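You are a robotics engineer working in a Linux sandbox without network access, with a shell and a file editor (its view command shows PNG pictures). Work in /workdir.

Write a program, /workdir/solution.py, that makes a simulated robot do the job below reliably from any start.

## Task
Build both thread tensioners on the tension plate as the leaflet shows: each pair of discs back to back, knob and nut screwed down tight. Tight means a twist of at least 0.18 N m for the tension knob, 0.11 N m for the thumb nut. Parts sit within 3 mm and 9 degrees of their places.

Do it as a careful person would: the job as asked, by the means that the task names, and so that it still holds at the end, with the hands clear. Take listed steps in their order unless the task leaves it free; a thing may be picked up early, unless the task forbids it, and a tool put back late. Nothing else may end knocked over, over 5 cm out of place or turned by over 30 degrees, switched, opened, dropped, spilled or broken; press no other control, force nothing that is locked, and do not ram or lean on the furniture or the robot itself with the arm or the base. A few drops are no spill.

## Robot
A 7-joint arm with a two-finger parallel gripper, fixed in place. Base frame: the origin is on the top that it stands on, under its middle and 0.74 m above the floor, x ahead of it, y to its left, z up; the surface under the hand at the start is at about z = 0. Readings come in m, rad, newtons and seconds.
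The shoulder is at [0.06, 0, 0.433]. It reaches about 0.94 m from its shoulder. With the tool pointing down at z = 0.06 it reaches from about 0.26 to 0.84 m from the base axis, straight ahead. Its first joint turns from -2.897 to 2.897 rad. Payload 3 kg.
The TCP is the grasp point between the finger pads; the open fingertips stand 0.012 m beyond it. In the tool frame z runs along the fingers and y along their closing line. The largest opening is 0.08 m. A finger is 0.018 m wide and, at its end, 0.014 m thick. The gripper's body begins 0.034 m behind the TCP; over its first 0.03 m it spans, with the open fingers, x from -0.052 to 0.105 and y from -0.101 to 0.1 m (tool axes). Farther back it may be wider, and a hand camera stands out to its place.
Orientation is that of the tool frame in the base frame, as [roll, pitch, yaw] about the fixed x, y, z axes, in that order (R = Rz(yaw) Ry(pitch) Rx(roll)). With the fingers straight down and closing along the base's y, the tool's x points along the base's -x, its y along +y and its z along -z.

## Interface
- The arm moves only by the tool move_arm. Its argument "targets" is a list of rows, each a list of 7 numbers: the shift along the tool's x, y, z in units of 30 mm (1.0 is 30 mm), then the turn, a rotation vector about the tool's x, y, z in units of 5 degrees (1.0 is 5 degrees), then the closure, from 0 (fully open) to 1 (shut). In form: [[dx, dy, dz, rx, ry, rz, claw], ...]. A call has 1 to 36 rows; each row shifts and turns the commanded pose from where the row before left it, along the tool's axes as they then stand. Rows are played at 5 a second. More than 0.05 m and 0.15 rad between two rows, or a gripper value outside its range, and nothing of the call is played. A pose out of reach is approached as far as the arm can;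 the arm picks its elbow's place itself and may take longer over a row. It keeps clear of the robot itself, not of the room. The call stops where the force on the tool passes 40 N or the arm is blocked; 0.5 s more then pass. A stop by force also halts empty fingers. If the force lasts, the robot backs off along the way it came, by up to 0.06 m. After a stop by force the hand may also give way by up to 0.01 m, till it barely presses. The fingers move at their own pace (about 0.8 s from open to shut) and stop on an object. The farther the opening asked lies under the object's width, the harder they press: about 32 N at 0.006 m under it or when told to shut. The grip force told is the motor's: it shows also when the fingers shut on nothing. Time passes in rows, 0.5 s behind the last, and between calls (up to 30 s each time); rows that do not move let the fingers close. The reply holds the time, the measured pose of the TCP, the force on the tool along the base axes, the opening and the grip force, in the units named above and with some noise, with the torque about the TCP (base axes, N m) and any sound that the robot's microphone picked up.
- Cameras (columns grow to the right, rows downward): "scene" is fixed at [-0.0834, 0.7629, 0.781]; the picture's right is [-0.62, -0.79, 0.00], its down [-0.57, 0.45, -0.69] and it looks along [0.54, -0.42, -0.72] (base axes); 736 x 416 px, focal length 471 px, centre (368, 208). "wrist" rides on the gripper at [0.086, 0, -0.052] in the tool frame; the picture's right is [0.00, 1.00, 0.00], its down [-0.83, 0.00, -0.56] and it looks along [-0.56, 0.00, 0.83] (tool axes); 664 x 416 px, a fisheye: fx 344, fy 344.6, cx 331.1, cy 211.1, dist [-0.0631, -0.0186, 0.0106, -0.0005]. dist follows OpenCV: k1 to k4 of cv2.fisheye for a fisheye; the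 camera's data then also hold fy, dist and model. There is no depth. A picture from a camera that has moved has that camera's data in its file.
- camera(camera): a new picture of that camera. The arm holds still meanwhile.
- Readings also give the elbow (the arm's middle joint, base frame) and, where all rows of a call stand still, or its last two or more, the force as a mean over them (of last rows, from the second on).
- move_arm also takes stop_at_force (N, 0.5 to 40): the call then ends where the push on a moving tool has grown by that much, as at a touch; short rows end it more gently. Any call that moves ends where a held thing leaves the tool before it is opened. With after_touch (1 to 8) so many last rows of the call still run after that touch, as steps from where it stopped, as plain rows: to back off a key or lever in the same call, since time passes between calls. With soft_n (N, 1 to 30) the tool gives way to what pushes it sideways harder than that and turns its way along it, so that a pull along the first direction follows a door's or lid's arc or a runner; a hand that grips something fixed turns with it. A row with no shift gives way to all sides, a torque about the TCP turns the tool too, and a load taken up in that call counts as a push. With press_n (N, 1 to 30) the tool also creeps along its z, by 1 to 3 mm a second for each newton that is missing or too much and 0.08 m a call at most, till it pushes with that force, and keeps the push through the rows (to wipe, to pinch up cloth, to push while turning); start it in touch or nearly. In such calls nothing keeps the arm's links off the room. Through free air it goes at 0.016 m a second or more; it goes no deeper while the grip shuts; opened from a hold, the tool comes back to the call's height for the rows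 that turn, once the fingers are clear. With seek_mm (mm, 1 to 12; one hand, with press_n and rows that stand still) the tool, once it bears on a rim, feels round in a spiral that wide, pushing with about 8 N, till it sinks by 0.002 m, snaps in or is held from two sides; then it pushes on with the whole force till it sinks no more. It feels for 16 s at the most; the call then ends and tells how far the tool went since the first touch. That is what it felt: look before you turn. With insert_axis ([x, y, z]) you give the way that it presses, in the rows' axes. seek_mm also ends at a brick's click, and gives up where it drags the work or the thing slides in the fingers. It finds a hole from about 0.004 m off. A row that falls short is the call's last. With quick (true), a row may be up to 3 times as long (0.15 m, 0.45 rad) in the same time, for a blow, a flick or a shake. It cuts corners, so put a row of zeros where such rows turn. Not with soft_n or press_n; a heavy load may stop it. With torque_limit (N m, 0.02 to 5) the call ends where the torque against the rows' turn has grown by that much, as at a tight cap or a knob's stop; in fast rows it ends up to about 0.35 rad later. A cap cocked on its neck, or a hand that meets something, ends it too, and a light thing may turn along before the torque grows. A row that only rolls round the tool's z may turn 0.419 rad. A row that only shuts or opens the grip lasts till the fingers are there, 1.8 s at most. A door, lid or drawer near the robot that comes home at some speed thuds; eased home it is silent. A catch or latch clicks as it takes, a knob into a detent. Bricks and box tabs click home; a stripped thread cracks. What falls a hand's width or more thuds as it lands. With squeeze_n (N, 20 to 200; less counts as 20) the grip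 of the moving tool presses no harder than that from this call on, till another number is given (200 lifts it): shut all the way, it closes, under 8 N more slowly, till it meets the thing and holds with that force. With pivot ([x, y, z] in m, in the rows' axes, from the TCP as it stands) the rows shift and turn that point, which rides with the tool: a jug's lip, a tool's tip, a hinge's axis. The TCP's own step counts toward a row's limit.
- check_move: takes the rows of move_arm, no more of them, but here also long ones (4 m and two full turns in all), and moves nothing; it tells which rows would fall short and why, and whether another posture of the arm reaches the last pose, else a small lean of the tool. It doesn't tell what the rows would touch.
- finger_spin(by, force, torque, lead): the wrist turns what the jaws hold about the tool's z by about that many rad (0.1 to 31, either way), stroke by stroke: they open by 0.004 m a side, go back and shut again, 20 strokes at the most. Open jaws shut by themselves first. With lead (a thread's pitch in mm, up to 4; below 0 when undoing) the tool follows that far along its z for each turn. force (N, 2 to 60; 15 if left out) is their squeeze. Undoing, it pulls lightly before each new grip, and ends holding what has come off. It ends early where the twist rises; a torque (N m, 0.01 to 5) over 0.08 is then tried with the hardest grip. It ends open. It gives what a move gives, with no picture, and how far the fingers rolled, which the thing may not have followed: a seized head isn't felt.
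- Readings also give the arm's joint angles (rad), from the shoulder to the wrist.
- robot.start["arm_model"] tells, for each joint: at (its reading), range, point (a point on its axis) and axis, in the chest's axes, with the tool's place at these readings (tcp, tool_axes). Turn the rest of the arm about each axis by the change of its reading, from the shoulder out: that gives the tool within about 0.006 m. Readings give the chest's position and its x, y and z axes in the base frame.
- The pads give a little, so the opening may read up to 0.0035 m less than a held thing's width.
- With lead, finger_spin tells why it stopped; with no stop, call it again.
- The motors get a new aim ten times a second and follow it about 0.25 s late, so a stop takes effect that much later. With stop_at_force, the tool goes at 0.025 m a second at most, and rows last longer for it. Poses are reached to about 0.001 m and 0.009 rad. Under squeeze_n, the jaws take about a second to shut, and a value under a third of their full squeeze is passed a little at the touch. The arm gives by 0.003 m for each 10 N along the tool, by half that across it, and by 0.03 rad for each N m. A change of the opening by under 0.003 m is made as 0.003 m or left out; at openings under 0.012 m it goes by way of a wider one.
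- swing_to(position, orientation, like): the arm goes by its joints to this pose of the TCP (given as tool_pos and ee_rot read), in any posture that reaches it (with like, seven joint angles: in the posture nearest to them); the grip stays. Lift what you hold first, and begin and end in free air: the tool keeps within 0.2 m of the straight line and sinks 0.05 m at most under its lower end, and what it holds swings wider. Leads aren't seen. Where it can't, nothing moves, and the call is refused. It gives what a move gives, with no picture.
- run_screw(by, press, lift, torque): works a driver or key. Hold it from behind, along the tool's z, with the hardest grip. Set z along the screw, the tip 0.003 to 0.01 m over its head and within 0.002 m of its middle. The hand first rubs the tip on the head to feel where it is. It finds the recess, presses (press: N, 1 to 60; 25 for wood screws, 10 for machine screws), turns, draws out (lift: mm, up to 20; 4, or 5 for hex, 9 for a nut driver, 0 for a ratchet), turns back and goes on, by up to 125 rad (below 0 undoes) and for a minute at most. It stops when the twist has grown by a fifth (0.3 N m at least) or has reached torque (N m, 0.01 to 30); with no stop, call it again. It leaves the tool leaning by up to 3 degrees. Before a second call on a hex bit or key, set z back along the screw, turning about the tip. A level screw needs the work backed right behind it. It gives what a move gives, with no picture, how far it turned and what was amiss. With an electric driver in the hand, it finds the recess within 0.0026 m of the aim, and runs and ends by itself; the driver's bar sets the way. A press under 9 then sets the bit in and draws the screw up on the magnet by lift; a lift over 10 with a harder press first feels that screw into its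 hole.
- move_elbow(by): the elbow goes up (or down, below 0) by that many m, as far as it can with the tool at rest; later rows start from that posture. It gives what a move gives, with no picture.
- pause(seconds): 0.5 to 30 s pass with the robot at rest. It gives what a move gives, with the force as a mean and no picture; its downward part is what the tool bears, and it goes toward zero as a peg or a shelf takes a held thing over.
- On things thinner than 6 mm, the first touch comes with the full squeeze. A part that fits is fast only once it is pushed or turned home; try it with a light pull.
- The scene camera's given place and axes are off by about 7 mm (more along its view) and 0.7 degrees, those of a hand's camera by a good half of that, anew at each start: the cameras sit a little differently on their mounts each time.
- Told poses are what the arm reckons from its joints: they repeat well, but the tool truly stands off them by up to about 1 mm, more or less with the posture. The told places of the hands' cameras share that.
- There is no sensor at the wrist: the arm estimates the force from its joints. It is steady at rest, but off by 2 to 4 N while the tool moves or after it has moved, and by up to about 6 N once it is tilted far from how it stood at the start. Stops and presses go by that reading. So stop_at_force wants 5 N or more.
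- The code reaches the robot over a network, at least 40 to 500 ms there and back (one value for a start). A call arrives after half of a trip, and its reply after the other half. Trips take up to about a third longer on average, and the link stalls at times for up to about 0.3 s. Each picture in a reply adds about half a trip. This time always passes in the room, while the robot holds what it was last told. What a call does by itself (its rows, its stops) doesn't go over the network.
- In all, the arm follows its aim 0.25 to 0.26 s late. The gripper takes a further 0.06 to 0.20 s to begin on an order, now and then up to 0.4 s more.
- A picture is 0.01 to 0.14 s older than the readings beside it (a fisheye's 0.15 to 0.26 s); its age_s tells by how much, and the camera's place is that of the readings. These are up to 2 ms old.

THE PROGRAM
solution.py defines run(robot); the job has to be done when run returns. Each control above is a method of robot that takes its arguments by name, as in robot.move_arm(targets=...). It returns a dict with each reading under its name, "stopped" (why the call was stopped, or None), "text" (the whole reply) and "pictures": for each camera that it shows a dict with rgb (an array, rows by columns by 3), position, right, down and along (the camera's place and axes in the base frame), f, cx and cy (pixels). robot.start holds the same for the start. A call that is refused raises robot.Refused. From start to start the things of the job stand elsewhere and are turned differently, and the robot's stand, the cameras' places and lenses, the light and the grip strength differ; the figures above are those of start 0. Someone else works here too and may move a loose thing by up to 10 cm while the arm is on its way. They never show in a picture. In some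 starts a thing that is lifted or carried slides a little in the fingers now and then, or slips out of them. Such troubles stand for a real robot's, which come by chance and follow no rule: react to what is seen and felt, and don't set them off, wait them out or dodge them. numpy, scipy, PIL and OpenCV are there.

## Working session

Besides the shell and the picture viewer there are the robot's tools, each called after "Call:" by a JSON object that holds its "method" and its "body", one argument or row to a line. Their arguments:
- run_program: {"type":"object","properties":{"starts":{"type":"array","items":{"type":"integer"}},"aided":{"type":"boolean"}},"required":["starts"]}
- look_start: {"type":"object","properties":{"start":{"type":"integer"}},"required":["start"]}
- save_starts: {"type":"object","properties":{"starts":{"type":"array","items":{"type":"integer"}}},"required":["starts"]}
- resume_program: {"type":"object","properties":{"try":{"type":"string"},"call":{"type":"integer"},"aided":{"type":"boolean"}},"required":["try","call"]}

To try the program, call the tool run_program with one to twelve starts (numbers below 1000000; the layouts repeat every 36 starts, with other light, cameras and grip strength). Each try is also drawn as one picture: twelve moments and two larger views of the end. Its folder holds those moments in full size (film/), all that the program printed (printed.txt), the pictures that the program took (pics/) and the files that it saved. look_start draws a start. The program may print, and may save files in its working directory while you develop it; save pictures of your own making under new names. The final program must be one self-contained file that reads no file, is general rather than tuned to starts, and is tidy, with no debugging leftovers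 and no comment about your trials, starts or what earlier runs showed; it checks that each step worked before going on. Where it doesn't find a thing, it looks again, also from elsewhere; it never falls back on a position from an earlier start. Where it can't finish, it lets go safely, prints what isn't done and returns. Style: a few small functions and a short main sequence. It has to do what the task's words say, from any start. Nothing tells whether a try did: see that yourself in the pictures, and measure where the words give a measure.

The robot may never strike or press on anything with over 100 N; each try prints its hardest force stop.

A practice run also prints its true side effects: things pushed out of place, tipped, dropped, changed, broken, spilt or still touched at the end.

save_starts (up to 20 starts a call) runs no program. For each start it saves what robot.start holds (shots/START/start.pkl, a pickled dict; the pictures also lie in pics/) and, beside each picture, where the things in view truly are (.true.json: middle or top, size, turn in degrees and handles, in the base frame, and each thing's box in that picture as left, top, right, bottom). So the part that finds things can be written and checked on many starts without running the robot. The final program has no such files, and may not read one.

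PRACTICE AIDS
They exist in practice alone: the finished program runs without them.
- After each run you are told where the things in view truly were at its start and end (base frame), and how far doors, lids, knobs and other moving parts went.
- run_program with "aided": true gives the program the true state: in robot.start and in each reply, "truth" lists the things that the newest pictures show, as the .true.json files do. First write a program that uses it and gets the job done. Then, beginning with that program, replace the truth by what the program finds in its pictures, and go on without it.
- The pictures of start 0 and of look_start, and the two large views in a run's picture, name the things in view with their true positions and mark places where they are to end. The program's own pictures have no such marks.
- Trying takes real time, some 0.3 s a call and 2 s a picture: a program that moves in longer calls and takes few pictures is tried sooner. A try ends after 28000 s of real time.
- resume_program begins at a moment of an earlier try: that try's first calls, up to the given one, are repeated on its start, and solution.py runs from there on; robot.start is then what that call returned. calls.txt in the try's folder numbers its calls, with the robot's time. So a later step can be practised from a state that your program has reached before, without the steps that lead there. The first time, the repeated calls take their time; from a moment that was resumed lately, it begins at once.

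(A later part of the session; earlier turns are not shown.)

```bash
cd /workdir && ls && wc -l src/* && cat build.sh && cat dev/hook.py
```

```text
__pycache__
bak
build.sh
dev
pics
runs
shots
solution.py
src
start0
v
  133 src/a_geom.py
  143 src/b_view.py
  126 src/c_find.py
  166 src/d_parts.py
  302 src/e_arm.py
   91 src/f_setup.py
   86 src/g_stock.py
  393 src/h_hand.py
 1440 total
#!/bin/bash
# usage: build.sh [extra dev files...]
cd /workdir; cat src/[a-z]_*.py "$@" > solution.py; python3 -m py_compile solution.py && wc -l solution.py

# ======== dev hook
import pickle as _pk, sys as _sys, time as _time, traceback as _tb
np.set_printoptions(suppress=True, linewidth=200, precision=4)
_META = []; _SW = []
_run = run
class _Spy:
    def __init__(s, r): s._r = r; s.last = r.start; s.n = 0
    def __getattr__(s, k):
        f = getattr(s._r, k)
        if k in ('start', 'Refused'): return f
        def g(**a):
            try: out = f(**a); s.n += 1
            except s._r.Refused as e:
                log('refused', k, str(e)[:200], np.round(a.get('like', 0), 2)); raise
            if k == 'swing_to':
                dq = np.array(out['joint angles']) - a['like']
                _SW.append((abs(np.array(s.last['joint angles']) - a['like']).max(), out['time_s'] - s.last['time_s'], abs(dq).max(), np.linalg.norm(np.array(out['tool_pos']) - a['position']),
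                            (Rotation.from_euler('xyz', out['ee_rot']) * Rotation.from_euler('xyz', a['orientation']).inv()).magnitude()))
                if abs(dq).max() > .3: log('posture off', s.n, dq.round(2), np.round(a['like'], 2))
            if isinstance(out, dict) and 'tool_pos' in out:
                s.last = out
                if out.get('stopped') and 'as was asked' not in out['stopped']: log('  stopped', k, out['stopped'])
                if k == 'finger_spin': log('spin', out['tool_pos'][2], out.get('fingers rolled'))
                if out.get('sound'): log('SOUND', out['sound'])
            if k == 'camera': s.shot = out
            return out
        return g
_pic = Arm.picture
def _picture(s):
    if len(_META) > 220 or s.state["time_s"] > 1900: raise SystemError("dev limit")
    v = _pic(s)
    st = [f.name for f in _tb.extract_stack()[-6:-1]]
    _META.append(dict(tag=getattr(s, 'tag', None), stack=st, pose=v.pose, width=v.width, mount=s.mount.copy(), n=s.robot.n,
                      lens={k: x for k, x in v.lens.items() if k != 'rgb'}, truth=s.robot.shot.get('truth'), t=s.state['time_s'],
                      room=_pk.loads(_pk.dumps({k: x for k, x in s.room.__dict__.items() if k in ('plate','leaflet','rise','boards')})), q=s.state['joint angles'], white=s.white,
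                      loose=[(p.kind.name, *p[1:4]) for p in s.room.loose.values()], mounted=[p.name for p in s.room.mounted],
                      hold=getattr(s, 'hold', None) and (s.hold.kind.name, *s.hold[1:3])))
    v.index = len(_META) - 1
    if getattr(s, 'hold', None) and _META[-1]['truth']:
        t = min(_META[-1]['truth'], key=lambda t: np.linalg.norm(t['centre'] - v.pose[:3]) + (t['size'][0] > .05) + ('post' in t['name'])); k = s.hold.kind
        log('   true in hand', t['name'], ((t['centre'] - v.pose[:3]) @ v.tool - s.hold.centre - s.hold.axis * (k.top + k.bottom) / 2) * 1e3, t['tilt'], 'pic', v.index)
    return v
Arm.picture = _picture
_LOG = []; _ROB = []
def log(*a):
    f = lambda x: np.round(x, 4 if abs(x) < .1 else 2) if isinstance(x, (float, np.floating)) else np.round(x, 2) if isinstance(x, np.ndarray) else x
    line = f'{_ROB[0].n:4d} {_ROB[0].last["time_s"]:6.0f} ' + ' '.join(str(f(x)) for x in a).replace('\n', ' | '); _LOG.append(line)
    if str(a[0]).isupper(): print(line[:200])
_inspect = inspect
def inspect(arm, spot, kinds, pairs):
    part = _inspect(arm, spot, kinds, pairs); k = part.kind; views = part.views
    T = _META[views[-1].index]['truth']; e = ''
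    if T:
        c = part.centre + part.axis * (k.top + k.bottom) / 2
        t = min(T, key=lambda t: np.linalg.norm(t['centre'] - c)); e = (t['name'], ((c - t['centre']) * 1e3).round(1).tolist(), t['tilt'])
    log('inspect', spot.round(3).tolist(), k.name, part.score, 'tilt', round(np.degrees(np.arccos(part.axis[2]))), [v.index for v in views], e)
    return part
def _wrap(name, before=None, after=None):
    f = globals()[name]
    def g(*a, **k):
        if before: before(*a)
        try: out = f(*a, **k)
        except Trouble as t:
            if name == 'advance': log('trouble', t)
            raise
        if after: after(out, *a)
        return out
    globals()[name] = g
_wrap('advance', lambda arm, post, kind, mount: log('advance', kind.name, mount))
_wrap('overview', lambda arm: log('overview'))
_wrap('plan', None, lambda out, *a: log('plan', getattr(out[2], '__name__', 'mount'), out[1].centre * 1e3, out[1].axis))
_wrap('look_again', None, lambda out, arm, part: log('again', (out.centre - part.centre) * 1e3, out.score, part.score, 'unseen' * (out is part), len(_META) - 1))
_wrap('take', None, lambda out, arm, *a: (log('hold', arm.hold.centre * 1e3, arm.hold.axis, arm.state["width"], arm.state["grasp_force"], arm.hold.pose), _EXTRA and arm.picture()))
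_wrap('put_aside', lambda arm, c: log('ASIDE', arm.hold.kind.name))
for _n in ('slip_on', 'set_on'):
    _wrap(_n, lambda arm, post: (_EXTRA and arm.picture(), setattr(arm, 'tip', entry(arm.room, post, arm.pose, arm.hold))))
_EXTRA = True
_shift = Arm.shift
def _shift2(s, by, step=0.02, rest=0, touch=None):
    out = _shift(s, by, step, rest, touch); who = _sys._getframe(1 + _DROP).f_code.co_name
    if touch and who in ('slip_on', 'set_on'): log('POKE' if out and who == 'slip_on' else 'poke', s.hold.kind.name, (s.pose[:3] - s.tip) @ Rotation.from_euler('z', s.pose[3]).as_matrix() * 1e3, s.state['width'])
    elif out and s.way: log('touch', who, (s.pose[:3] - s.way.pose[:3]) * 1e3)
    return out
Arm.shift = _shift2
_seat_score = seat_score; _LENIENT = True; _DROP = True
def seat_score(view, part, white):
    s = _seat_score(view, part, white); post = MAIN if part.kind in MAIN.stack else PRE; nxt = post.stack[post.stack.index(part.kind) + 1:][:1]
    log('seat', part.kind.name, float(s), 'absent', [round(float(_seat_score(view, Part(k, np.r_[part.centre[:2], seat(post, k)], UP, 1), white)), 2) for k in nxt], view.index)
    return 1 if _LENIENT and not part.kind.hub and 'finish' in [f.name for f in _tb.extract_stack()] else s
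def _dropper(spy):
    rng = np.random.default_rng(int(abs(spy.start['pictures']['scene']['position'][0]) * 1e5)); kind = KINDS[rng.integers(11)]; left = [rng.integers(0, 4)]
    for name in ('shift', 'swing'):
        def g(s, *a, _f=getattr(Arm, name), **k):
            out = _f(s, *a, **k)
            if s.hold and s.hold.kind is kind and holding(s) and s.pose[2] > s.hold.pose[2] + .02:
                left[0] -= 1
                if left[0] == -1:
                    log('DROP', kind.name, s.pose[:3]); w = 1 - (s.state['width'] + .004) / OPEN
                    s.robot.move_arm(targets=[[0] * 6 + [w]]); s.state = s.robot.move_arm(targets=[[0] * 6 + [1]] * 2)
                    if k.get('touch'): return True
                    raise Trouble('the held thing left the tool')
            return out
        setattr(Arm, name, g)
def run(robot):
    t0 = _time.process_time(); w0 = _time.time()
    spy = _Spy(robot); _ROB.append(spy)
    _DROP and _dropper(spy)
    import threading, os
    guard = threading.Timer(2700, lambda: (open('log.txt', 'w').write('\n'.join(_LOG) + '\n'), os._exit(3))); guard.daemon = True; guard.start()
    try: _run(spy)
    except SystemError as e: print(e)
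    finally:
        open('log.txt', 'w').write('\n'.join(_LOG) + '\n')
        np.save('swings.npy', _SW); _pk.dump(_META, open('meta.pkl', 'wb'))
        print('cpu', round(_time.process_time() - t0), 'wall', round(_time.time() - w0), 'sim', spy.last['time_s'], 'calls', spy.n, 'pics', len(_META))
```

```bash
cd /workdir && cat src/h_hand.py
```

```text
# ---------------------------------------------------------------- planning the handling
# A hold gives a part's centre and axis in the tool's axes, and the pose in which it was taken.
# A way is a pose, the shift that backs the tool out of it, and the posture at the end of that shift.

Hold = namedtuple("Hold", "kind centre axis pose")
Way = namedtuple("Way", "pose back joints")


def in_hand(pose, part):
    return Hold(part.kind, (part.centre - pose[:3]) @ axes_of(pose), part.axis @ axes_of(pose), pose)


def in_room(pose, hold):
    return Part(hold.kind, pose[:3] + axes_of(pose) @ hold.centre, axes_of(pose) @ hold.axis, 0)


def grip_width(hold):
    return hold.kind.band if abs(hold.axis[1]) > 0.7 else 2 * hold.kind.radius


def slanting(pose):
    return HOVER * unit(UP - axes_of(pose)[:, 2])


def ways(arm, poses, costs, width, back=slanting, gap=CLEAR):
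    """The ways to those poses that the hand can get to and open in, the best first."""
    balls = hand_balls(width + LEEWAY)
    costs = costs + sum(2 * (abs(poses - pose).max(1) < 0.012) for pose in arm.unreached)
    for index, joints in arm.ranked(poses, costs, gap, balls) if len(poses) else []:
        pose, out = poses[index], back(poses[index])
        above = postures(shifted(pose, out)[None])[0]
        change = np.nan_to_num(abs(above - joints).max(1), nan=np.inf)
        path = np.linspace(pose[:3], pose[:3] + out, 8)
        gaps = arm.room.clearance(path, np.tile(axes_of(pose), (8, 1, 1)), balls)
        if change.min() < 0.4 and gaps.min() > gap and gaps[-1] > 0.004:
            yield Way(pose, out, above[change.argmin()])


def grasps(arm, part, endwise=False, skew=0, gap=CLEAR):
    """The ways to take a part across its band, or a lying one by its ends. The jaws square a skew."""
    spin, pitch, aside, depth = lattice(HEADINGS, GRIP_PITCHES, np.linspace(-0.009, 0.009, 7),
                                        np.linspace(0.006, 0.015, 7)).T
    lean = heading_of(part.axis) if abs(part.axis[2]) < 0.999 else arm.room.plate[2]
    turns = Rotation.from_euler("ZY", [lean + skew, 0 if endwise else np.arccos(part.axis[2])])
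    turns = turns * Rotation.from_euler("ZY", np.c_[spin, pitch])
    axes = turns.as_matrix() @ FINGERS_DOWN
    fair = (abs(axes[:, 2, 1]) < 0.27) & (axes[:, 2, 2] < -0.55) & (abs(np.sin(spin)) >= 0.99 * endwise)
    if endwise:
        fair &= depth < 0.012 + 0.45 * part.kind.radius
    else:
        fair &= (abs(aside) < 0.007) & (depth < 0.011) & (abs(aside) + depth < 0.017 - 4 * part.kind.taper)
    places = part.centre - axes[:, :, 0] * aside[:, None] - axes[:, :, 2] * depth[:, None]
    poses = np.c_[places[fair], turns[fair].as_euler("ZYX")] if fair.any() else np.zeros((0, 6))
    costs = 2e4 * aside ** 2 + 7e4 * (depth - 0.006) ** 2 + 3 * ((abs(pitch) > 0.9) & (abs(pitch) < 1.25))
    costs = costs[fair] + abs(poses[:, 4:]) @ [1.5, 4]
    back = (lambda _: HOVER * UP) if part.kind.pegged else slanting
    return ways(arm, poses, costs, part.kind.band if endwise else 2 * part.kind.radius, back, gap)


def placings(hold, centres, headings, pitch, roll=0):
    """Poses that put the held part's centre at each of the centres, with each of the headings."""
    poses = np.array([[*centre, heading, pitch, roll] for centre in centres for heading in headings]).reshape(-1, 6)
    poses[:, :3] -= axes_of(poses) @ hold.centre
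    return poses


def upright_pitch(hold):
    return np.arctan2(hold.axis[0], -hold.axis[2])


def seat(post, kind):
    """The height of a part's centre in the finished stack."""
    below = post.stack[:post.stack.index(kind)]
    return BOSS_Z + sum(other.mouths[1] - other.mouths[0] for other in below) - kind.mouths[0]


def entry(room, post, pose, hold):
    """The tool's place at which the held part's hole meets the post's tip."""
    return room.tip(post) - axes_of(pose) @ (hold.centre + hold.kind.mouths[0] * hold.axis)


def mountings(post, arm, hold):
    """The ways to put the held part on its post. What is screwed has to be in line with the tool."""
    kind, room = hold.kind, arm.room
    if kind.hub and (hold.axis[2] > -0.998 or abs(hold.centre[0]) > 0.002):
        return []
    lowest = seat(post, kind)
    heights = [lowest] if kind.hub else np.arange(lowest + 0.003, post.top - kind.mouths[0] - 0.01, 0.002)
    poses = placings(hold, lattice(*room.tip(post)[:2, None], heights), room.plate[2] + HEADINGS, upright_pitch(hold))
    return ways(arm, poses, 30 * poses[:, 2], grip_width(hold),
                lambda pose: (post.top + 0.036 - in_room(pose, hold).centre[2]) * UP)


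def free_spots(room):
    """A few open spots on the table, in easy reach."""
    spots = to_world(room.plate, lattice(np.arange(-0.3, 0.31, 0.05), np.arange(-0.25, 0.11, 0.05), [0]))
    slabs = [from_slab(board, BOARD_HALF, 1, spots) + 0.02 for board in room.boards]
    space = np.minimum.reduce([*slabs, from_slab(room.plate, PLINTH_HALF, 1, spots),
                               room.from_things(spots), room.from_tall(spots, 0) - 0.08])
    return spots[np.argsort(abs(apart(spots, SHOULDER) - 0.45) - 4 * np.minimum(space, 0.1))[:3]]


def standings(arm, hold):
    """The ways to stand the held part upright on the table or, where the hand needs height, on the plate."""
    room = arm.room
    spots = np.vstack([free_spots(room), to_world(room.plate, [-0.005, -0.02, SHEET_Z])])
    poses = placings(hold, spots + (0.0005 - hold.kind.bottom) * UP, room.plate[2] + HEADINGS, upright_pitch(hold))
    return ways(arm, poses, 30 * poses[:, 2], grip_width(hold))


def layings(arm, hold):
    """The ways to lay the held part down where the hand can take it again at a slant."""
    axis = in_room(hold.pose, hold).axis
    slants = np.array([[*spot[:2], 0.02, heading, 0.85, 0] for spot in free_spots(arm.room) for heading in HEADINGS])
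    for index, _ in arm.ranked(slants, np.zeros(len(slants)), 0.002, hand_balls(OPEN))[:6]:
        centre = np.r_[slants[index, :2], reach_down(hold.kind, axis) + 0.0007]
        poses = placings(hold, [centre], [hold.pose[3] + slants[index, 3] - heading_of(axis)], *hold.pose[4:])
        yield from ways(arm, poses, np.zeros(1), grip_width(hold))


def varied(choices):
    """The first few ways that differ in how the tool is turned."""
    found = {}
    for way in choices:
        found.setdefault(tuple(way.pose[3:].round(2)), way)
        if len(found) == 8:
            break
    return list(found.values())


def serving(goal, arm, part, choices):
    """Those ways to take a part after which the goal can be reached."""
    usable = {}
    for way in choices:
        hold = in_hand(way.pose, part)
        key = round(hold.axis[0], 2), round(hold.axis[2], 2), round(hold.centre[0], 3)
        if key not in usable:
            usable[key] = any(goal(arm, hold))
        if usable[key]:
            yield way


def plan(arm, part, post):
    """How to take a part so as to mount it, or else to put it where it is easier to take.

    Gives some ways to take it, the part with the axis that they count on, and the goal.
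    """
    down = lying(part.axis)
    ends = [part, part._replace(axis=-part.axis)] if down and part.kind.either_way else [part]
    options = [(partial(mountings, post),)] * bool(post) + [(standings,)] * down
    options += [(layings if down else standings, endwise, skew, gap) for gap in (CLEAR, -CLEAR)
                for skew in (0, 0.09, -0.09, 0.3, -0.3, 0.45, -0.45) for endwise in (False, True)[:1 + down]]
    for (goal, *manner), end in product(options, ends):
        found = varied(serving(goal, arm, end, grasps(arm, end, *manner)))
        if found:
            return found, end, goal
    raise Trouble(f"there is no way to take the {part.kind.name}")


# ---------------------------------------------------------------- handling the parts

def hover(arm, choices):
    """Goes to the start of the first way that the arm can follow, and gives that way."""
    for way in varied(choices):
        if arm.go(way.joints) and arm.can_shift(-way.back):
            arm.way = way
            return way
        arm.unreached.append(way.pose)
    raise Trouble("the hand cannot get there")


def back_out(arm, step=0.015, touch=None):
    """Leaves by the way that the hand came; tells whether something held it back."""
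    way = arm.way
    held_back = way is not None and arm.shift(way.pose[:3] + way.back - arm.pose[:3], step, touch=touch)
    if not held_back:
        arm.way = None
    return held_back


def holding(arm):
    pressing = arm.opening == 0 and arm.state["grasp_force"] > 5
    return arm.hold and pressing and -0.0037 < arm.state["width"] - grip_width(arm.hold) < 0.0015


def check_grip(arm):
    if not holding(arm):
        raise Trouble(f"the {arm.hold.kind.name} is not between the fingers")


def let_go(arm):
    kind, spot = in_room(arm.pose, arm.hold)[:2]
    arm.room.last_seen[kind] = np.r_[spot[:2], arm.room.floor(spot) + 0.01]
    arm.jaws(max(grip_width(arm.hold), arm.state["width"] * (arm.opening == 0)) + LEEWAY)
    arm.hold = None
    back_out(arm)


def look_again(arm, part):
    """The part as measured with one more picture, if it has not been moved."""
    view = arm.picture()
    if not well_seen(view, arm.room, part.centre + part.kind.radius * lattice([-0.5, 0.5], [-0.5, 0.5], [0])).all():
        return part
    now = Matcher(part.kind, [view], arm.white).refine(part, freedoms(part.axis)[:2])
    if now.score < 0.45 * part.score or apart(now.centre, part.centre) > 0.003:
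        raise Trouble(f"the {part.kind.name} is no longer where it was")
    return Matcher(part.kind, [*part.views, view], arm.white).refine(part, freedoms(part.axis))


def take(arm, choices, part):
    """Takes a part and lifts it."""
    arm.jaws(grip_width(in_hand(choices[0].pose, part)) + LEEWAY)
    way = hover(arm, choices)
    now = look_again(arm, part)
    arm.way = way._replace(pose=shifted(way.pose, now.centre - part.centre))
    place = arm.way.pose[:3]
    if not any(arm.shift(stop - arm.pose[:3], 0.004, touch=9) for stop in (place + 0.3 * way.back, place)):
        arm.settle(place)
    if np.linalg.norm(arm.pose[:3] - place) > 0.003:
        raise Trouble(f"the fingers met something at the {part.kind.name}")
    hold = in_hand(arm.pose, now)
    squared = [0, 1, 0] if abs(hold.axis[1]) > 0.7 else [1, 0, 1]
    arm.hold = hold._replace(centre=hold.centre * [1, 0, 1], axis=unit(hold.axis * squared))
    arm.jaws(0)
    check_grip(arm)
    if back_out(arm, 0.005, touch=15):
        let_go(arm)
        raise Trouble(f"the {part.kind.name} did not come up")
    check_grip(arm)


def put_aside(arm, choices):
    """Puts the held part down and measures it there."""
    kind, way = arm.hold.kind, hover(arm, choices)
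    arm.shift(way.pose[:3] - arm.pose[:3], 0.003, touch=7)
    let_go(arm)
    search(arm, [kind])


def slip_on(arm, post):
    """Slips the held part over the post, feeling for the hole if it misses."""
    tip = entry(arm.room, post, arm.pose, arm.hold)
    above = 0.002
    for aim in tip + to_world([0, 0, arm.pose[3]], FEELERS):
        arm.settle(aim + above * UP)
        blocked = arm.shift(-(above + 0.007) * UP, 0.0015, touch=7)
        check_grip(arm)
        if not blocked:
            arm.shift(np.r_[aim[:2], arm.way.pose[2]] - arm.pose[:3], 0.004, touch=10)
            return
        above = max(above, arm.pose[2] + 0.0015 - tip[2])
        arm.shift((tip[2] + above - arm.pose[2]) * UP)
    raise Trouble(f"the {arm.hold.kind.name} does not go over the post")


def set_on(arm, post):
    """Sets the held knob or nut on the post's tip, also if it has slid down in the fingers."""
    arm.settle(entry(arm.room, post, arm.pose, arm.hold) + 0.008 * UP)
    if not arm.shift(-0.014 * UP, 0.001, touch=7):
        raise Trouble(f"the {arm.hold.kind.name} did not meet the post")


def feel_on_post(arm, post, kind):
    """Shuts the fingers where a knob or nut would be if it sat loose on its post."""
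    hold = Hold(kind, 0.006 * UP, -UP, None)
    arm.jaws(grip_width(hold) + LEEWAY)
    way = hover(arm, mountings(post, arm, hold))
    arm.shift(way.pose[:3] + 0.003 * UP - arm.pose[:3], 0.004, touch=9)
    arm.hold = hold._replace(pose=arm.pose)
    arm.jaws(0)


def tighten(arm, post):
    for _ in range(5):
        arm.state = arm.robot.finger_spin(by=25, force=15, lead=post.lead, torque=post.torque)
        arm.opening = arm.state["width"]
        if "torque" in (arm.state["stopped"] or ""):
            return
    raise Trouble(f"the {arm.hold.kind.name} does not get tight")


def seat_score(view, part, white):
    """How well a picture shows a part on its seat; 0 if it fits better at another height."""
    shifts = lattice(*[[-0.0007, 0, 0.0007]] * 2, np.arange(-0.004, 0.01, 0.0005))
    scores = Matcher(part.kind, [view], white).scores(part.centre + shifts, UP)
    return scores.max() * (abs(shifts[scores.argmax(), 2]) < 0.0026)


def confirm(arm, post, kind):
    """Counts a part as mounted if it is seen on its seat, from here or else from either side of the plate."""
    room = arm.room
    part = Part(kind, np.r_[room.tip(post)[:2], seat(post, kind)], UP, 1)
    sides = [partial(arm.look_at, part.centre, 0.14, [room.plate[2] + turn], 0.9) for turn in (1.2, 2.4, -1.5)]
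    if any(seat_score(look(), part, arm.white) > FAIR for look in (arm.picture, *sides)):
        room.mounted[kind] = part
    return kind in room.mounted


def finish(arm, post):
    """Leaves the held part on its post, screwed down tight if it has a thread."""
    kind = arm.hold.kind
    if kind.hub:
        check_grip(arm)
        tighten(arm, post)
    let_go(arm)
    if not confirm(arm, post, kind):
        raise Trouble(f"the {kind.name} is not down on its seat")


def finish_fallen(arm, post, kind):
    """Finishes a part that has fallen onto its post; tells whether it was there."""
    if not kind.hub:
        return confirm(arm, post, kind)
    feel_on_post(arm, post, kind)
    if holding(arm):
        finish(arm, post)
    else:
        let_go(arm)
    return kind in arm.room.mounted


def advance(arm, post, kind, mount):
    """Brings a part one step nearer to its place; without mount, only to where it is easy to take."""
    room = arm.room
    if kind in room.last_seen and apart(room.last_seen[kind], room.tip(post)) < 0.007:
        if finish_fallen(arm, post, kind):
            return
        del room.last_seen[kind]
    search(arm, [kind])
    if kind not in room.loose:
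        raise Missing(f"the {kind.name} is not to be seen")
    part = room.loose.pop(kind)
    room.last_seen[kind] = part.centre
    covers = any(apart(other.centre, part.centre) < other.kind.radius + kind.radius for other in room.loose.values())
    choices, end, goal = plan(arm, part, None if covers and not mount else post)
    if goal in (standings, layings):
        take(arm, choices, end)
        put_aside(arm, goal(arm, arm.hold))
    elif mount:
        take(arm, choices, end)
        hover(arm, goal(arm, arm.hold))
        (set_on if kind.hub else slip_on)(arm, post)
        finish(arm, post)
    else:
        room.loose[kind] = part


def recover(arm):
    """Puts down what is still held and gets the hand clear."""
    if holding(arm):
        with suppress(Trouble):
            back_out(arm)
            put_aside(arm, chain(standings(arm, arm.hold), layings(arm, arm.hold)))
    if arm.opening == 0 and arm.state["width"] > 0.002:
        arm.shift(-arm.pose[2] * UP, 0.015, touch=7)
    if arm.hold:
        let_go(arm)
    back_out(arm)


def handle(arm, post, kind, mount=True):
    """Mounts a part or only makes it easy to take, trying anew after a setback; tells whether that worked."""
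    for _ in range(TRIES if mount else 2):
        try:
            advance(arm, post, kind, mount)
            if kind in arm.room.mounted or not mount:
                return True
        except (Trouble, arm.robot.Refused) as trouble:
            print(f"Setback with the {kind.name}: {trouble}")
            with suppress(Trouble, arm.robot.Refused):
                recover(arm)
            if isinstance(trouble, Missing):
                break
    return False


def run(robot):
    arm = Arm(robot)
    try:
        arm.shift(max(0.38 - arm.pose[2], 0) * UP)
        measure_plate(arm)
        search(arm, KINDS)
        for post, kind in ((MAIN, RING), (MAIN, KNOB), (PRE, NUT)):
            handle(arm, post, kind, mount=False)
        for post in (MAIN, PRE):
            for kind in post.stack:
                if not handle(arm, post, kind):
                    break
        arm.shift(max(0.22 - arm.pose[2], 0) * UP)
    except (Trouble, robot.Refused) as trouble:
        print(f"Giving up: {trouble}")
    missing = [kind.name for kind in KINDS if kind not in arm.room.mounted]
    print(f"Not done: {', '.join(missing)}." if missing else "Both tensioners are built and tight.")
```

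```bash
cd /workdir && cat src/a_geom.py src/b_view.py src/c_find.py
```

```text
"""Builds the two thread tensioners on the tension plate in the leaflet's order."""
from collections import namedtuple
from contextlib import suppress
from functools import partial, reduce
from itertools import chain, product

import cv2
import numpy as np
from scipy.optimize import least_squares, minimize
from scipy.sparse.csgraph import shortest_path
from scipy.spatial.transform import Rotation

# ---------------------------------------------------------------- the kit and the robot (m, rad)

SHEET_Z, SHEET_HALF = 0.028, np.array([0.0847, 0.0378])
PLINTH_Z, PLINTH_HALF = 0.025, np.array([0.100, 0.048])
TABS_Z, TABS_HALF = 0.005, np.array([0.122, 0.012])
BOARD_Z, BOARD_HALF = 0.008, np.array([0.100, 0.065])
LEAFLET_HALF, LEAFLET_TOP, LEAFLET_LEAN = 0.21, 0.265, 0.136
WALL_BEHIND_PLATE = 0.49

BOSS_Z, CHAMFER, GUIDE_TOP = 0.040, 0.0011, [-0.005, 0.026, 0.056]
PEG_SEAT, PEG_TOP, PEG_ROWS = 0.018, 0.024, ([-0.07, 0, 0.07], [-0.035, 0.035])
WOOD_HUE = np.array([0.2, -0.06])

# Lengths along a part's axis count from the middle of its band. The mouths are the ends of its bore.
# A hue is log(red / blue) and log(red * blue / green ** 2); wall tells how well the band's side shows.
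Kind = namedtuple("Kind", "name radius band bottom top bore mouths hue wall ribs hub taper either_way pegged",
                  defaults=(1, None, 0, 0, False, False))
STEEL, BRASS, PALE = (0, 0), (1.14, -0.66), (0.05, -0.02)
FELT = Kind("felt washer", 0.0102, 0.005, -0.0025, 0.0025, 0.0047, (-0.0025, 0.0025), (0.85, 0.95), 0.8,
            either_way=True, pegged=True)
LARGE_DOME = Kind("lower large disc", 0.018, 0.003, -0.0015, 0.0045, 0.0047, (0.0025, 0.0045), STEEL, 0.15, pegged=True)
LARGE_DISH = Kind("upper large disc", 0.018, 0.003, -0.0045, 0.0015, 0.0047, (-0.0045, -0.0025), STEEL, 0.15, pegged=True)
SMALL_DOME = LARGE_DOME._replace(name="lower small disc", radius=0.013, bore=0.0037, hue=BRASS)
SMALL_DISH = LARGE_DISH._replace(name="upper small disc", radius=0.013, bore=0.0037, hue=BRASS)
COLLAR = Kind("pressure collar", 0.0102, 0.010, -0.005, 0.005, 0.0047, (-0.005, 0.005), (-0.05, 0.03), 0.6,
              either_way=True, pegged=True)
LARGE_SPRING = Kind("large spring", 0.007, 0.015, -0.0075, 0.0075, 0.0053, (-0.0075, 0.0075), STEEL,
                    ribs="around", either_way=True)
SMALL_SPRING = Kind("small spring", 0.0055, 0.024, -0.012, 0.012, 0.004, (-0.012, 0.012), STEEL,
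                    ribs="around", either_way=True)
RING = Kind("scale ring", 0.0168, 0.009, -0.0045, 0.0075, 0.0047, (-0.0045, 0.0075), PALE, 0.6, "along")
KNOB = Kind("tension knob", 0.015, 0.0136, -0.0144, 0.0076, 0.0045, (-0.0144,), (-0.06, -0.16), 0.9, "along", 0.009, 0.0012)
NUT = Kind("thumb nut", 0.0117, 0.010, -0.0127, 0.0053, 0.0035, (-0.0127,), PALE, 0.3, "along", 0.006)

# A post's lead is its thread's pitch in mm; its torque (N m) lies well above what the task calls tight.
Post = namedtuple("Post", "name along radius top boss_radius lead torque stack")
MAIN = Post("MAIN", 0.035, 0.0039, 0.0912, 0.0102, 1.25, 0.3,
            (FELT, LARGE_DOME, LARGE_DISH, COLLAR, LARGE_SPRING, RING, KNOB))
PRE = Post("PRE", -0.045, 0.0029, 0.0742, 0.0072, 1.0, 0.18, (SMALL_DOME, SMALL_DISH, SMALL_SPRING, NUT))
KINDS = MAIN.stack + PRE.stack

UP = np.array([0.0, 0.0, 1.0])
SHOULDER = np.array([0.06, 0.0, 0.433])
UPPER_ARM, FOREARM, HAND = np.array([[0.0825, 0, 0.316], [-0.0825, 0, 0.384], [-0.088, 0, 0.207]])
JOINTS_LOW = np.array([-2.8, -1.68, -2.8, 0.65, -2.8, -0.53, -3.58])
JOINTS_HIGH = np.array([2.8, 1.68, 2.8, 3.01, 2.8, 3.05, 2.01])
WRIST_SWINGS = np.array([0, *np.outer([0.15, 0.35, 0.6, 0.9, 1.3, 1.8, 2.3], [1, -1]).flat])
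FOREARM_BALLS = np.array([[0, 0, 0, 0.065], [0, 0.075, 0, 0.07], [0, 0.085, -0.07, 0.055],
                          [0, 0.065, -0.14, 0.055], [0, 0.015, -0.22, 0.075], [0, 0, -0.33, 0.07]])
ELBOW_BALLS = np.array([[0, -0.055, 0, 0.07], [0, 0.055, 0, 0.07]])
FINGERS_DOWN = np.diag([-1.0, 1.0, -1.0])
CAMERA_PLACE = np.array([0.0864, 0.0, -0.0519])
CAMERA_AXES = np.array([[0, 1, 0], [-0.8267, 0, -0.5626], [-0.5626, 0, 0.8267]]).T
OPEN = 0.08
PAD_HALF, PAD_THICK, PAD_START, PAD_END = 0.0085, 0.0093, -0.0057, 0.0096

FAIR, SURE = 0.31, 0.44     # scores of a possible and of a certain match
HOVER, LEEWAY, CLEAR, TRIES = 0.037, 0.008, 0.0008, 8
HEADINGS = np.radians(np.arange(-180, 180, 15))
GRIP_PITCHES = np.radians([-105, -90, -75, -60, -45, -40, -36, -20, -10, 0, 10, 20, 30, 37, 44, 50, 70, 90, 105, 120])
FEELERS = 0.0013 * np.array([[0, 0, 0], [1, 0, 0], [-1, 0, 0], [0.5, 0.9, 0], [-0.5, 0.9, 0], [-0.5, -0.9, 0],
                             [0.5, -0.9, 0], [2, 0, 0], [-2, 0, 0], [3, 0, 0], [-3, 0, 0]])


class Trouble(Exception):
    """A step did not work."""


class Missing(Trouble):
    """A part is nowhere to be seen."""


# ---------------------------------------------------------------- geometry
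# A pose is [x, y, z, heading, pitch, roll]. The hand camera looks along the heading, and a
# positive pitch raises it. A footing is [x, y, yaw] on the table.

def unit(v):
    return v / (np.linalg.norm(v, axis=-1, keepdims=True) + 1e-12)


def apart(a, b):
    return np.linalg.norm(a[..., :2] - b[..., :2], axis=-1)


def heading_of(v):
    return np.arctan2(v[1], v[0])


def axes_of(pose):
    return Rotation.from_euler("ZYX", np.asarray(pose)[..., 3:]).as_matrix() @ FINGERS_DOWN


def pose_from(place, axes):
    return np.r_[place, Rotation.from_matrix(axes @ FINGERS_DOWN).as_euler("ZYX")]


def shifted(pose, shift):
    return pose + np.r_[shift, 0, 0, 0]


def to_world(footing, points):
    return Rotation.from_euler("z", footing[2]).apply(points) + [footing[0], footing[1], 0]


def to_local(footing, points):
    return (points - [footing[0], footing[1], 0]) @ Rotation.from_euler("z", footing[2]).as_matrix()


def box_distance(points, low, high):
    out = np.maximum(low - points, points - high)
    return np.linalg.norm(np.maximum(out, 0), axis=-1) + np.minimum(out.max(-1), 0)


def from_slab(footing, half, top, points):
    return box_distance(to_local(footing, points), [*-half, -1], [*half, top])


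def lattice(*ranges):
    return np.stack(np.meshgrid(*ranges, indexing="ij"), -1).reshape(-1, len(ranges))


# ---------------------------------------------------------------- pictures

class View:
    """A picture with its camera. A hand picture also has the tool's pose and opening."""

    def __init__(self, picture, pose=None, width=OPEN, mount=np.zeros(6)):
        self.lens, self.pose, self.width, self.edges = picture, pose, width, None
        rgb = cv2.GaussianBlur(picture["rgb"].astype(np.float32), (0, 0), 0.7)
        r, g, b = np.moveaxis(np.log(rgb + 12), -1, 0)
        self.tint = np.dstack([(r + g + b) / 3, r - b, r - 2 * g + b])
        self.rgb = rgb * (128 / max(np.median(rgb[40:280, 130:530]), 20))
        if pose is None:
            self.place = np.asarray(picture["position"])
            self.axes = np.c_[picture["right"], picture["down"], picture["along"]]
        else:
            self.tool = axes_of(pose)
            self.remount(mount)

    def remount(self, mount):
        """Puts the hand camera off its nominal place by a shift and a small turn."""
        self.place = self.pose[:3] + self.tool @ (CAMERA_PLACE + mount[:3])
        self.axes = self.tool @ CAMERA_AXES @ Rotation.from_rotvec(mount[3:]).as_matrix()
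        return self

    def pixels(self, points):
        c, lens = (points - self.place) @ self.axes, self.lens
        off = np.hypot(c[..., 0], c[..., 1]) + 1e-12
        angle = np.minimum(np.arctan2(off, c[..., 2]), 1.5)
        if "dist" in lens:
            bend = angle * np.polyval([*lens["dist"][::-1], 1], angle ** 2) / off
        else:
            bend = np.tan(angle) / off
        focal = [lens["f"], lens.get("fy", lens["f"])]
        return c[..., :2] * bend[..., None] * focal + [lens["cx"], lens["cy"]]

    def shows(self, points):
        """Whether points lie in the picture and are not behind the hand."""
        uv = self.pixels(points)
        inside = ((uv > 4) & (uv < np.array(self.rgb.shape[1::-1]) - 5)).all(-1)
        if self.pose is None:
            return inside
        inside &= np.linalg.norm(uv - [self.lens["cx"], self.lens["cy"]], axis=-1) < 0.95 * self.lens["f"]
        eye = (self.place - self.pose[:3]) @ self.tool
        rays = (points - self.place) @ self.tool + 1e-9
        half = self.width / 2
        boxes = [([-0.03, -0.105, -0.1], [0.03, 0.105, -0.030])]
        for s in (-1, 1):
            boxes.append(([-0.0095, s * (half - 0.001), -0.011], [0.0095, s * (half + 0.016), 0.0105]))
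            boxes.append(([-0.012, s * (half + 0.004), -0.04], [0.012, s * (half + 0.029), -0.005]))
        for a, b in boxes:
            near, far = (a - eye) / rays, (b - eye) / rays
            enter, leave = np.minimum(near, far).max(-1), np.maximum(near, far).min(-1)
            inside &= (enter > leave) | (enter > 1) | (leave < 0)
        return inside


def sample(image, uv):
    """The image's values at pixel places of any shape."""
    flat = uv.reshape(-1, 2).astype(np.float32)
    block = np.pad(flat, ((0, -len(flat) % 1024), (0, 0))).reshape(-1, 1024, 2)
    values = cv2.remap(image, block, None, cv2.INTER_LINEAR, borderMode=cv2.BORDER_REPLICATE)
    return values.reshape(-1, *image.shape[2:])[:len(flat)].reshape(uv.shape[:-1] + image.shape[2:])


# An outline is an array of rows [point, direction] along the edges that a thing shows.

def line(a, b, count):
    a, b = np.asarray(a, float), np.asarray(b, float)
    steps = np.linspace(0, 1, count + 2)[1:-1, None]
    return np.c_[a + steps * (b - a), np.tile(unit(b - a), (count, 1))]


def arc(centre, u, v, angles):
    cos, sin = np.cos(angles)[:, None], np.sin(angles)[:, None]
    return np.c_[centre + cos * u + sin * v, unit(cos * v - sin * u)]


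def cylinder(eye, foot, head, radius, count=12, taper=0):
    """The two flanks, the front of the far rim, and the back and the front of the near rim."""
    far, near = radius, radius - taper
    if (eye - (foot + head) / 2) @ (head - foot) < 0:
        foot, head, far, near = head, foot, near, far
    axis = unit(head - foot)
    out = eye - head - (eye - head) @ axis * axis
    u = unit(out)
    v = np.cross(axis, u)
    span = np.arccos(min(radius / np.linalg.norm(out), 0.99))
    front = np.linspace(-span, span, count + 2)[1:-1]
    back = np.linspace(span, 2 * np.pi - span, count + 2)[1:-1]
    rows = int(np.clip(count * np.linalg.norm(head - foot) / radius / 3, 1, count))
    flanks = [line(foot + far * side, head + near * side, rows)
              for side in (np.cos(span) * u + s * np.sin(span) * v for s in (-1, 1))]
    return [np.vstack(flanks), arc(foot, far * u, far * v, front),
            arc(head, near * u, near * v, back), arc(head, near * u, near * v, front)]


def drawn(view, outline):
    """An outline's pixels and its normals in the picture."""
    uv = view.pixels(outline[:, :3])
    along = unit(view.pixels(outline[:, :3] + 1e-4 * outline[:, 3:]) - uv)
    return uv, along[:, ::-1] * [-1, 1]


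def nearest_edges(view, outline, reach):
    """The strongest edge within reach pixels of each outline point: place, normal and weight."""
    uv, normal = drawn(view, outline)
    steps = np.arange(-reach - 1, reach + 1.01, 0.5)
    across = uv[:, None] + normal[:, None] * steps[:, None]
    along = normal[:, None, ::-1] * [-1, 1]
    profile = np.mean([sample(view.rgb, across + k * along) for k in (-1.5, 0, 1.5)], 0)
    slope = np.linalg.norm(profile[:, 2:] - profile[:, :-2], axis=2)
    i, j = np.arange(len(uv)), slope[:, 1:-1].argmax(1) + 1
    before, peak, after = slope[i, j - 1], slope[i, j], slope[i, j + 1]
    offset = steps[j + 1] + 0.25 * np.clip((after - before) / (2 * peak - before - after + 1e-6), -1, 1)
    weight = np.minimum(peak / 10, 1) * (peak >= np.maximum(before, after))
    return uv + normal * offset[:, None], normal, weight


def fit_edges(views, model, guess, spread, reaches):
    """Fits the numbers behind model(view, numbers) -> (outline, weights) to the pictures' edges.

    The guess counts as a measurement with the given spread. Also gives the share of edges met.
    """
    numbers = guess = np.array(guess, float)

    def misses(x):
        gaps = [((view.pixels(outline[:, :3]) - uv) * normal).sum(1) * weight
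                for view, (uv, normal, weight) in zip(views, edges) for outline in [model(view, x)[0]]]
        return np.concatenate([*gaps, (x - guess) / spread])

    for reach in reaches:
        edges, wanted = [], 1e-6
        for view in views:
            outline, weight = model(view, numbers)
            uv, normal, strength = nearest_edges(view, outline, reach)
            edges.append((uv, normal, strength * weight))
            wanted += np.sum(weight)
        fit = least_squares(misses, numbers, loss="cauchy", f_scale=reach / 3, x_scale=spread, max_nfev=8)
        numbers = fit.x
    weights = np.concatenate([e[2] for e in edges])
    return numbers, weights @ (abs(fit.fun[:len(weights)]) < 1.2 * weights) / wanted


# ---------------------------------------------------------------- finding the fixed things

def floor_grid(footing, half, step, z):
    ticks = np.arange(-half, half + step / 2, step)
    return to_world(footing, lattice(ticks, ticks, [z])).reshape(len(ticks), len(ticks), 3)


def from_above(view, grid):
    """A picture's tints on a level grid; the last layer tells where it shows the grid."""
    seen = view.shows(grid)[..., None].astype(np.float32)
    return np.dstack([sample(view.tint, view.pixels(grid)) * seen, seen])


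def patch_means(layers, step, patches):
    """For every place on a grid, the mean tints of rectangles [x, y, half x, half y] around it."""
    means = []
    for x, y, half_x, half_y in np.array(patches) / step:
        sums = cv2.blur(layers, (2 * int(half_y) + 1, 2 * int(half_x) + 1))
        sums = cv2.warpAffine(sums, np.array([[1, 0, -y], [0, 1, -x]]), sums.shape[:2])
        means.append(sums[..., :3] / np.where(sums[..., 3:] > 0.3, sums[..., 3:], np.nan))
    return np.array(means)


def border(half, inset, width):
    x, y = half - inset
    return [[x, 0, width, y], [-x, 0, width, y], [0, y, x, width], [0, -y, x, width]]


def plate_likeness(layers, step):
    """A pale sheet in a wooden frame, with two dark bosses."""
    spots = [[post.along, y, 0.006, 0.006] for y in (0, 0.025, -0.025) for post in (MAIN, PRE)]
    m = patch_means(layers, step, border(SHEET_HALF, -0.005, 0.004) + border(SHEET_HALF, 0.008, 0.006) + spots)
    frame = np.clip((m[:4, ..., 1] - m[4:8, ..., 1]) / 0.4, -1, 1)
    bosses = np.clip((np.minimum(m[10:12, ..., 0], m[12:14, ..., 0]) - m[8:10, ..., 0]) / 0.5, -1, 1)
    return np.nan_to_num(np.r_[frame, bosses]).mean(0)


def board_likeness(layers, step):
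    """A rectangle that is redder than the table around it."""
    m = patch_means(layers, step, border(BOARD_HALF, 0.006, 0.006) + border(BOARD_HALF, -0.006, 0.006))
    return np.nan_to_num(np.tanh((m[:4, ..., 1] - m[4:, ..., 1]) / 0.15)).mean(0)


def best_footings(likeness, layers, grid, yaws, count):
    """The best matches on an unturned grid as (score, footing), well apart from each other."""
    size, step = grid.shape[:2], grid[1, 0, 0] - grid[0, 0, 0]
    scores = []
    for yaw in yaws:
        turn = cv2.getRotationMatrix2D([(size[0] - 1) / 2] * 2, -np.degrees(yaw), 1)
        score = likeness(cv2.warpAffine(layers, turn, size), step)
        scores.append(cv2.warpAffine(score, turn, size, flags=cv2.WARP_INVERSE_MAP))
    scores, found = np.array(scores), []
    for _ in range(count):
        k, i, j = np.unravel_index(scores.argmax(), scores.shape)
        found.append((scores[k, i, j], np.r_[grid[i, j, :2], yaws[k]]))
        scores[:, np.linalg.norm(grid - grid[i, j], axis=-1) < 0.14] = -1
    return found


def plate_guesses(view, centre, half, step):
    grid = floor_grid([*centre[:2], 0], half, step, SHEET_Z)
    return best_footings(plate_likeness, from_above(view, grid), grid, np.radians(np.arange(0, 180, 5)), 3)


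def rectangle(half, z):
    corners = np.c_[half * [[1, 1], [1, -1], [-1, -1], [-1, 1]], np.full(4, z)]
    return np.vstack([line(corners[i - 1], corners[i], 24) for i in range(4)])


def placed_outline(footing, outline):
    return np.c_[to_world(footing, outline[:, :3]), to_world([0, 0, footing[2]], outline[:, 3:])]


def board_outline(view, board):
    """A board's upper edges; those count that stand against the table."""
    outline = placed_outline(board, rectangle(BOARD_HALF, BOARD_Z))
    behind = (np.cross(UP, outline[:, 3:]) * (view.place - outline[:, :3])).sum(1) < 0.03
    return outline, behind & view.shows(outline[:, :3])


def find_boards(views, plate):
    grid = floor_grid([*plate[:2], 0], 0.48, 0.003, BOARD_Z)
    beside = from_slab(plate, PLINTH_HALF, 1, grid) > 0.01
    layers = sum(from_above(view, grid) for view in views) * beside[..., None]
    layers /= np.maximum(layers[..., 3:], 1)
    return [fit_edges(views, board_outline, footing, [0.005, 0.005, 0.03], (8, 5, 3))[0]
            for score, footing in best_footings(board_likeness, layers, grid, np.radians(np.arange(0, 180, 3)), 2)
            if score > 0.5]


def leaflet_likeness(views, footings, gap):
    """A leaning, pale sheet: how well its four sides stand out, for many footings at once."""
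    across, up = np.linspace(-0.9, 0.9, 12) * LEAFLET_HALF, np.linspace(0.05, 0.95, 12) * LEAFLET_TOP
    sides = np.array([[lattice(across, [g]), lattice(across, [LEAFLET_TOP - g]),
                       lattice([g - LEAFLET_HALF], up), lattice([LEAFLET_HALF - g], up)] for g in (gap, -gap)])
    x, z = sides[..., 0], sides[..., 1]
    y = z * LEAFLET_LEAN / LEAFLET_TOP
    at_x, at_y, yaw = np.atleast_2d(footings).T[..., None, None, None]
    points = np.stack(np.broadcast_arrays(at_x + np.cos(yaw) * x - np.sin(yaw) * y,
                                          at_y + np.sin(yaw) * x + np.cos(yaw) * y, z), -1)
    score = 0
    for view in views:
        paleness = cv2.medianBlur(view.tint[..., 0] - 2 * view.tint[..., 1], 5)
        values, seen = sample(paleness, view.pixels(points)), view.shows(points).all(1)
        usual = np.median(values[:, 0], axis=(1, 2), keepdims=True)
        step = np.tanh((values[:, 0] - values[:, 1]) / 0.2) - 0.5 * np.tanh(abs(values[:, 0] - usual) / 0.4)
        score = score + (step * seen).mean((1, 2)) / len(views)
    return score


def refit_leaflet(views, footing):
    for gap in (0.016, 0.011, 0.007, 0.004):
        near = footing + gap * lattice(*[np.linspace(-1.2, 1.2, 5)] * 3) * [1, 1, 4]
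        footing = near[leaflet_likeness(views, near, gap).argmax()]
    return footing


def find_leaflet(views, plate):
    """The footing of the leaflet's lower edge, on either long side of the plate."""
    nearby = lattice(np.arange(-0.24, 0.25, 0.02), np.arange(0.06, 0.38, 0.016), np.radians(np.arange(-24, 25, 6)))
    footings = np.vstack([np.c_[to_world(plate + [0, 0, turn], nearby)[:, :2], nearby[:, 2] + plate[2] + turn]
                          for turn in (0, np.pi)])
    fits = [refit_leaflet(views, f) for f in footings[np.argsort(-leaflet_likeness(views, footings, 0.02))[:4]]]
    return fits[leaflet_likeness(views, fits, 0.007).argmax()]
```

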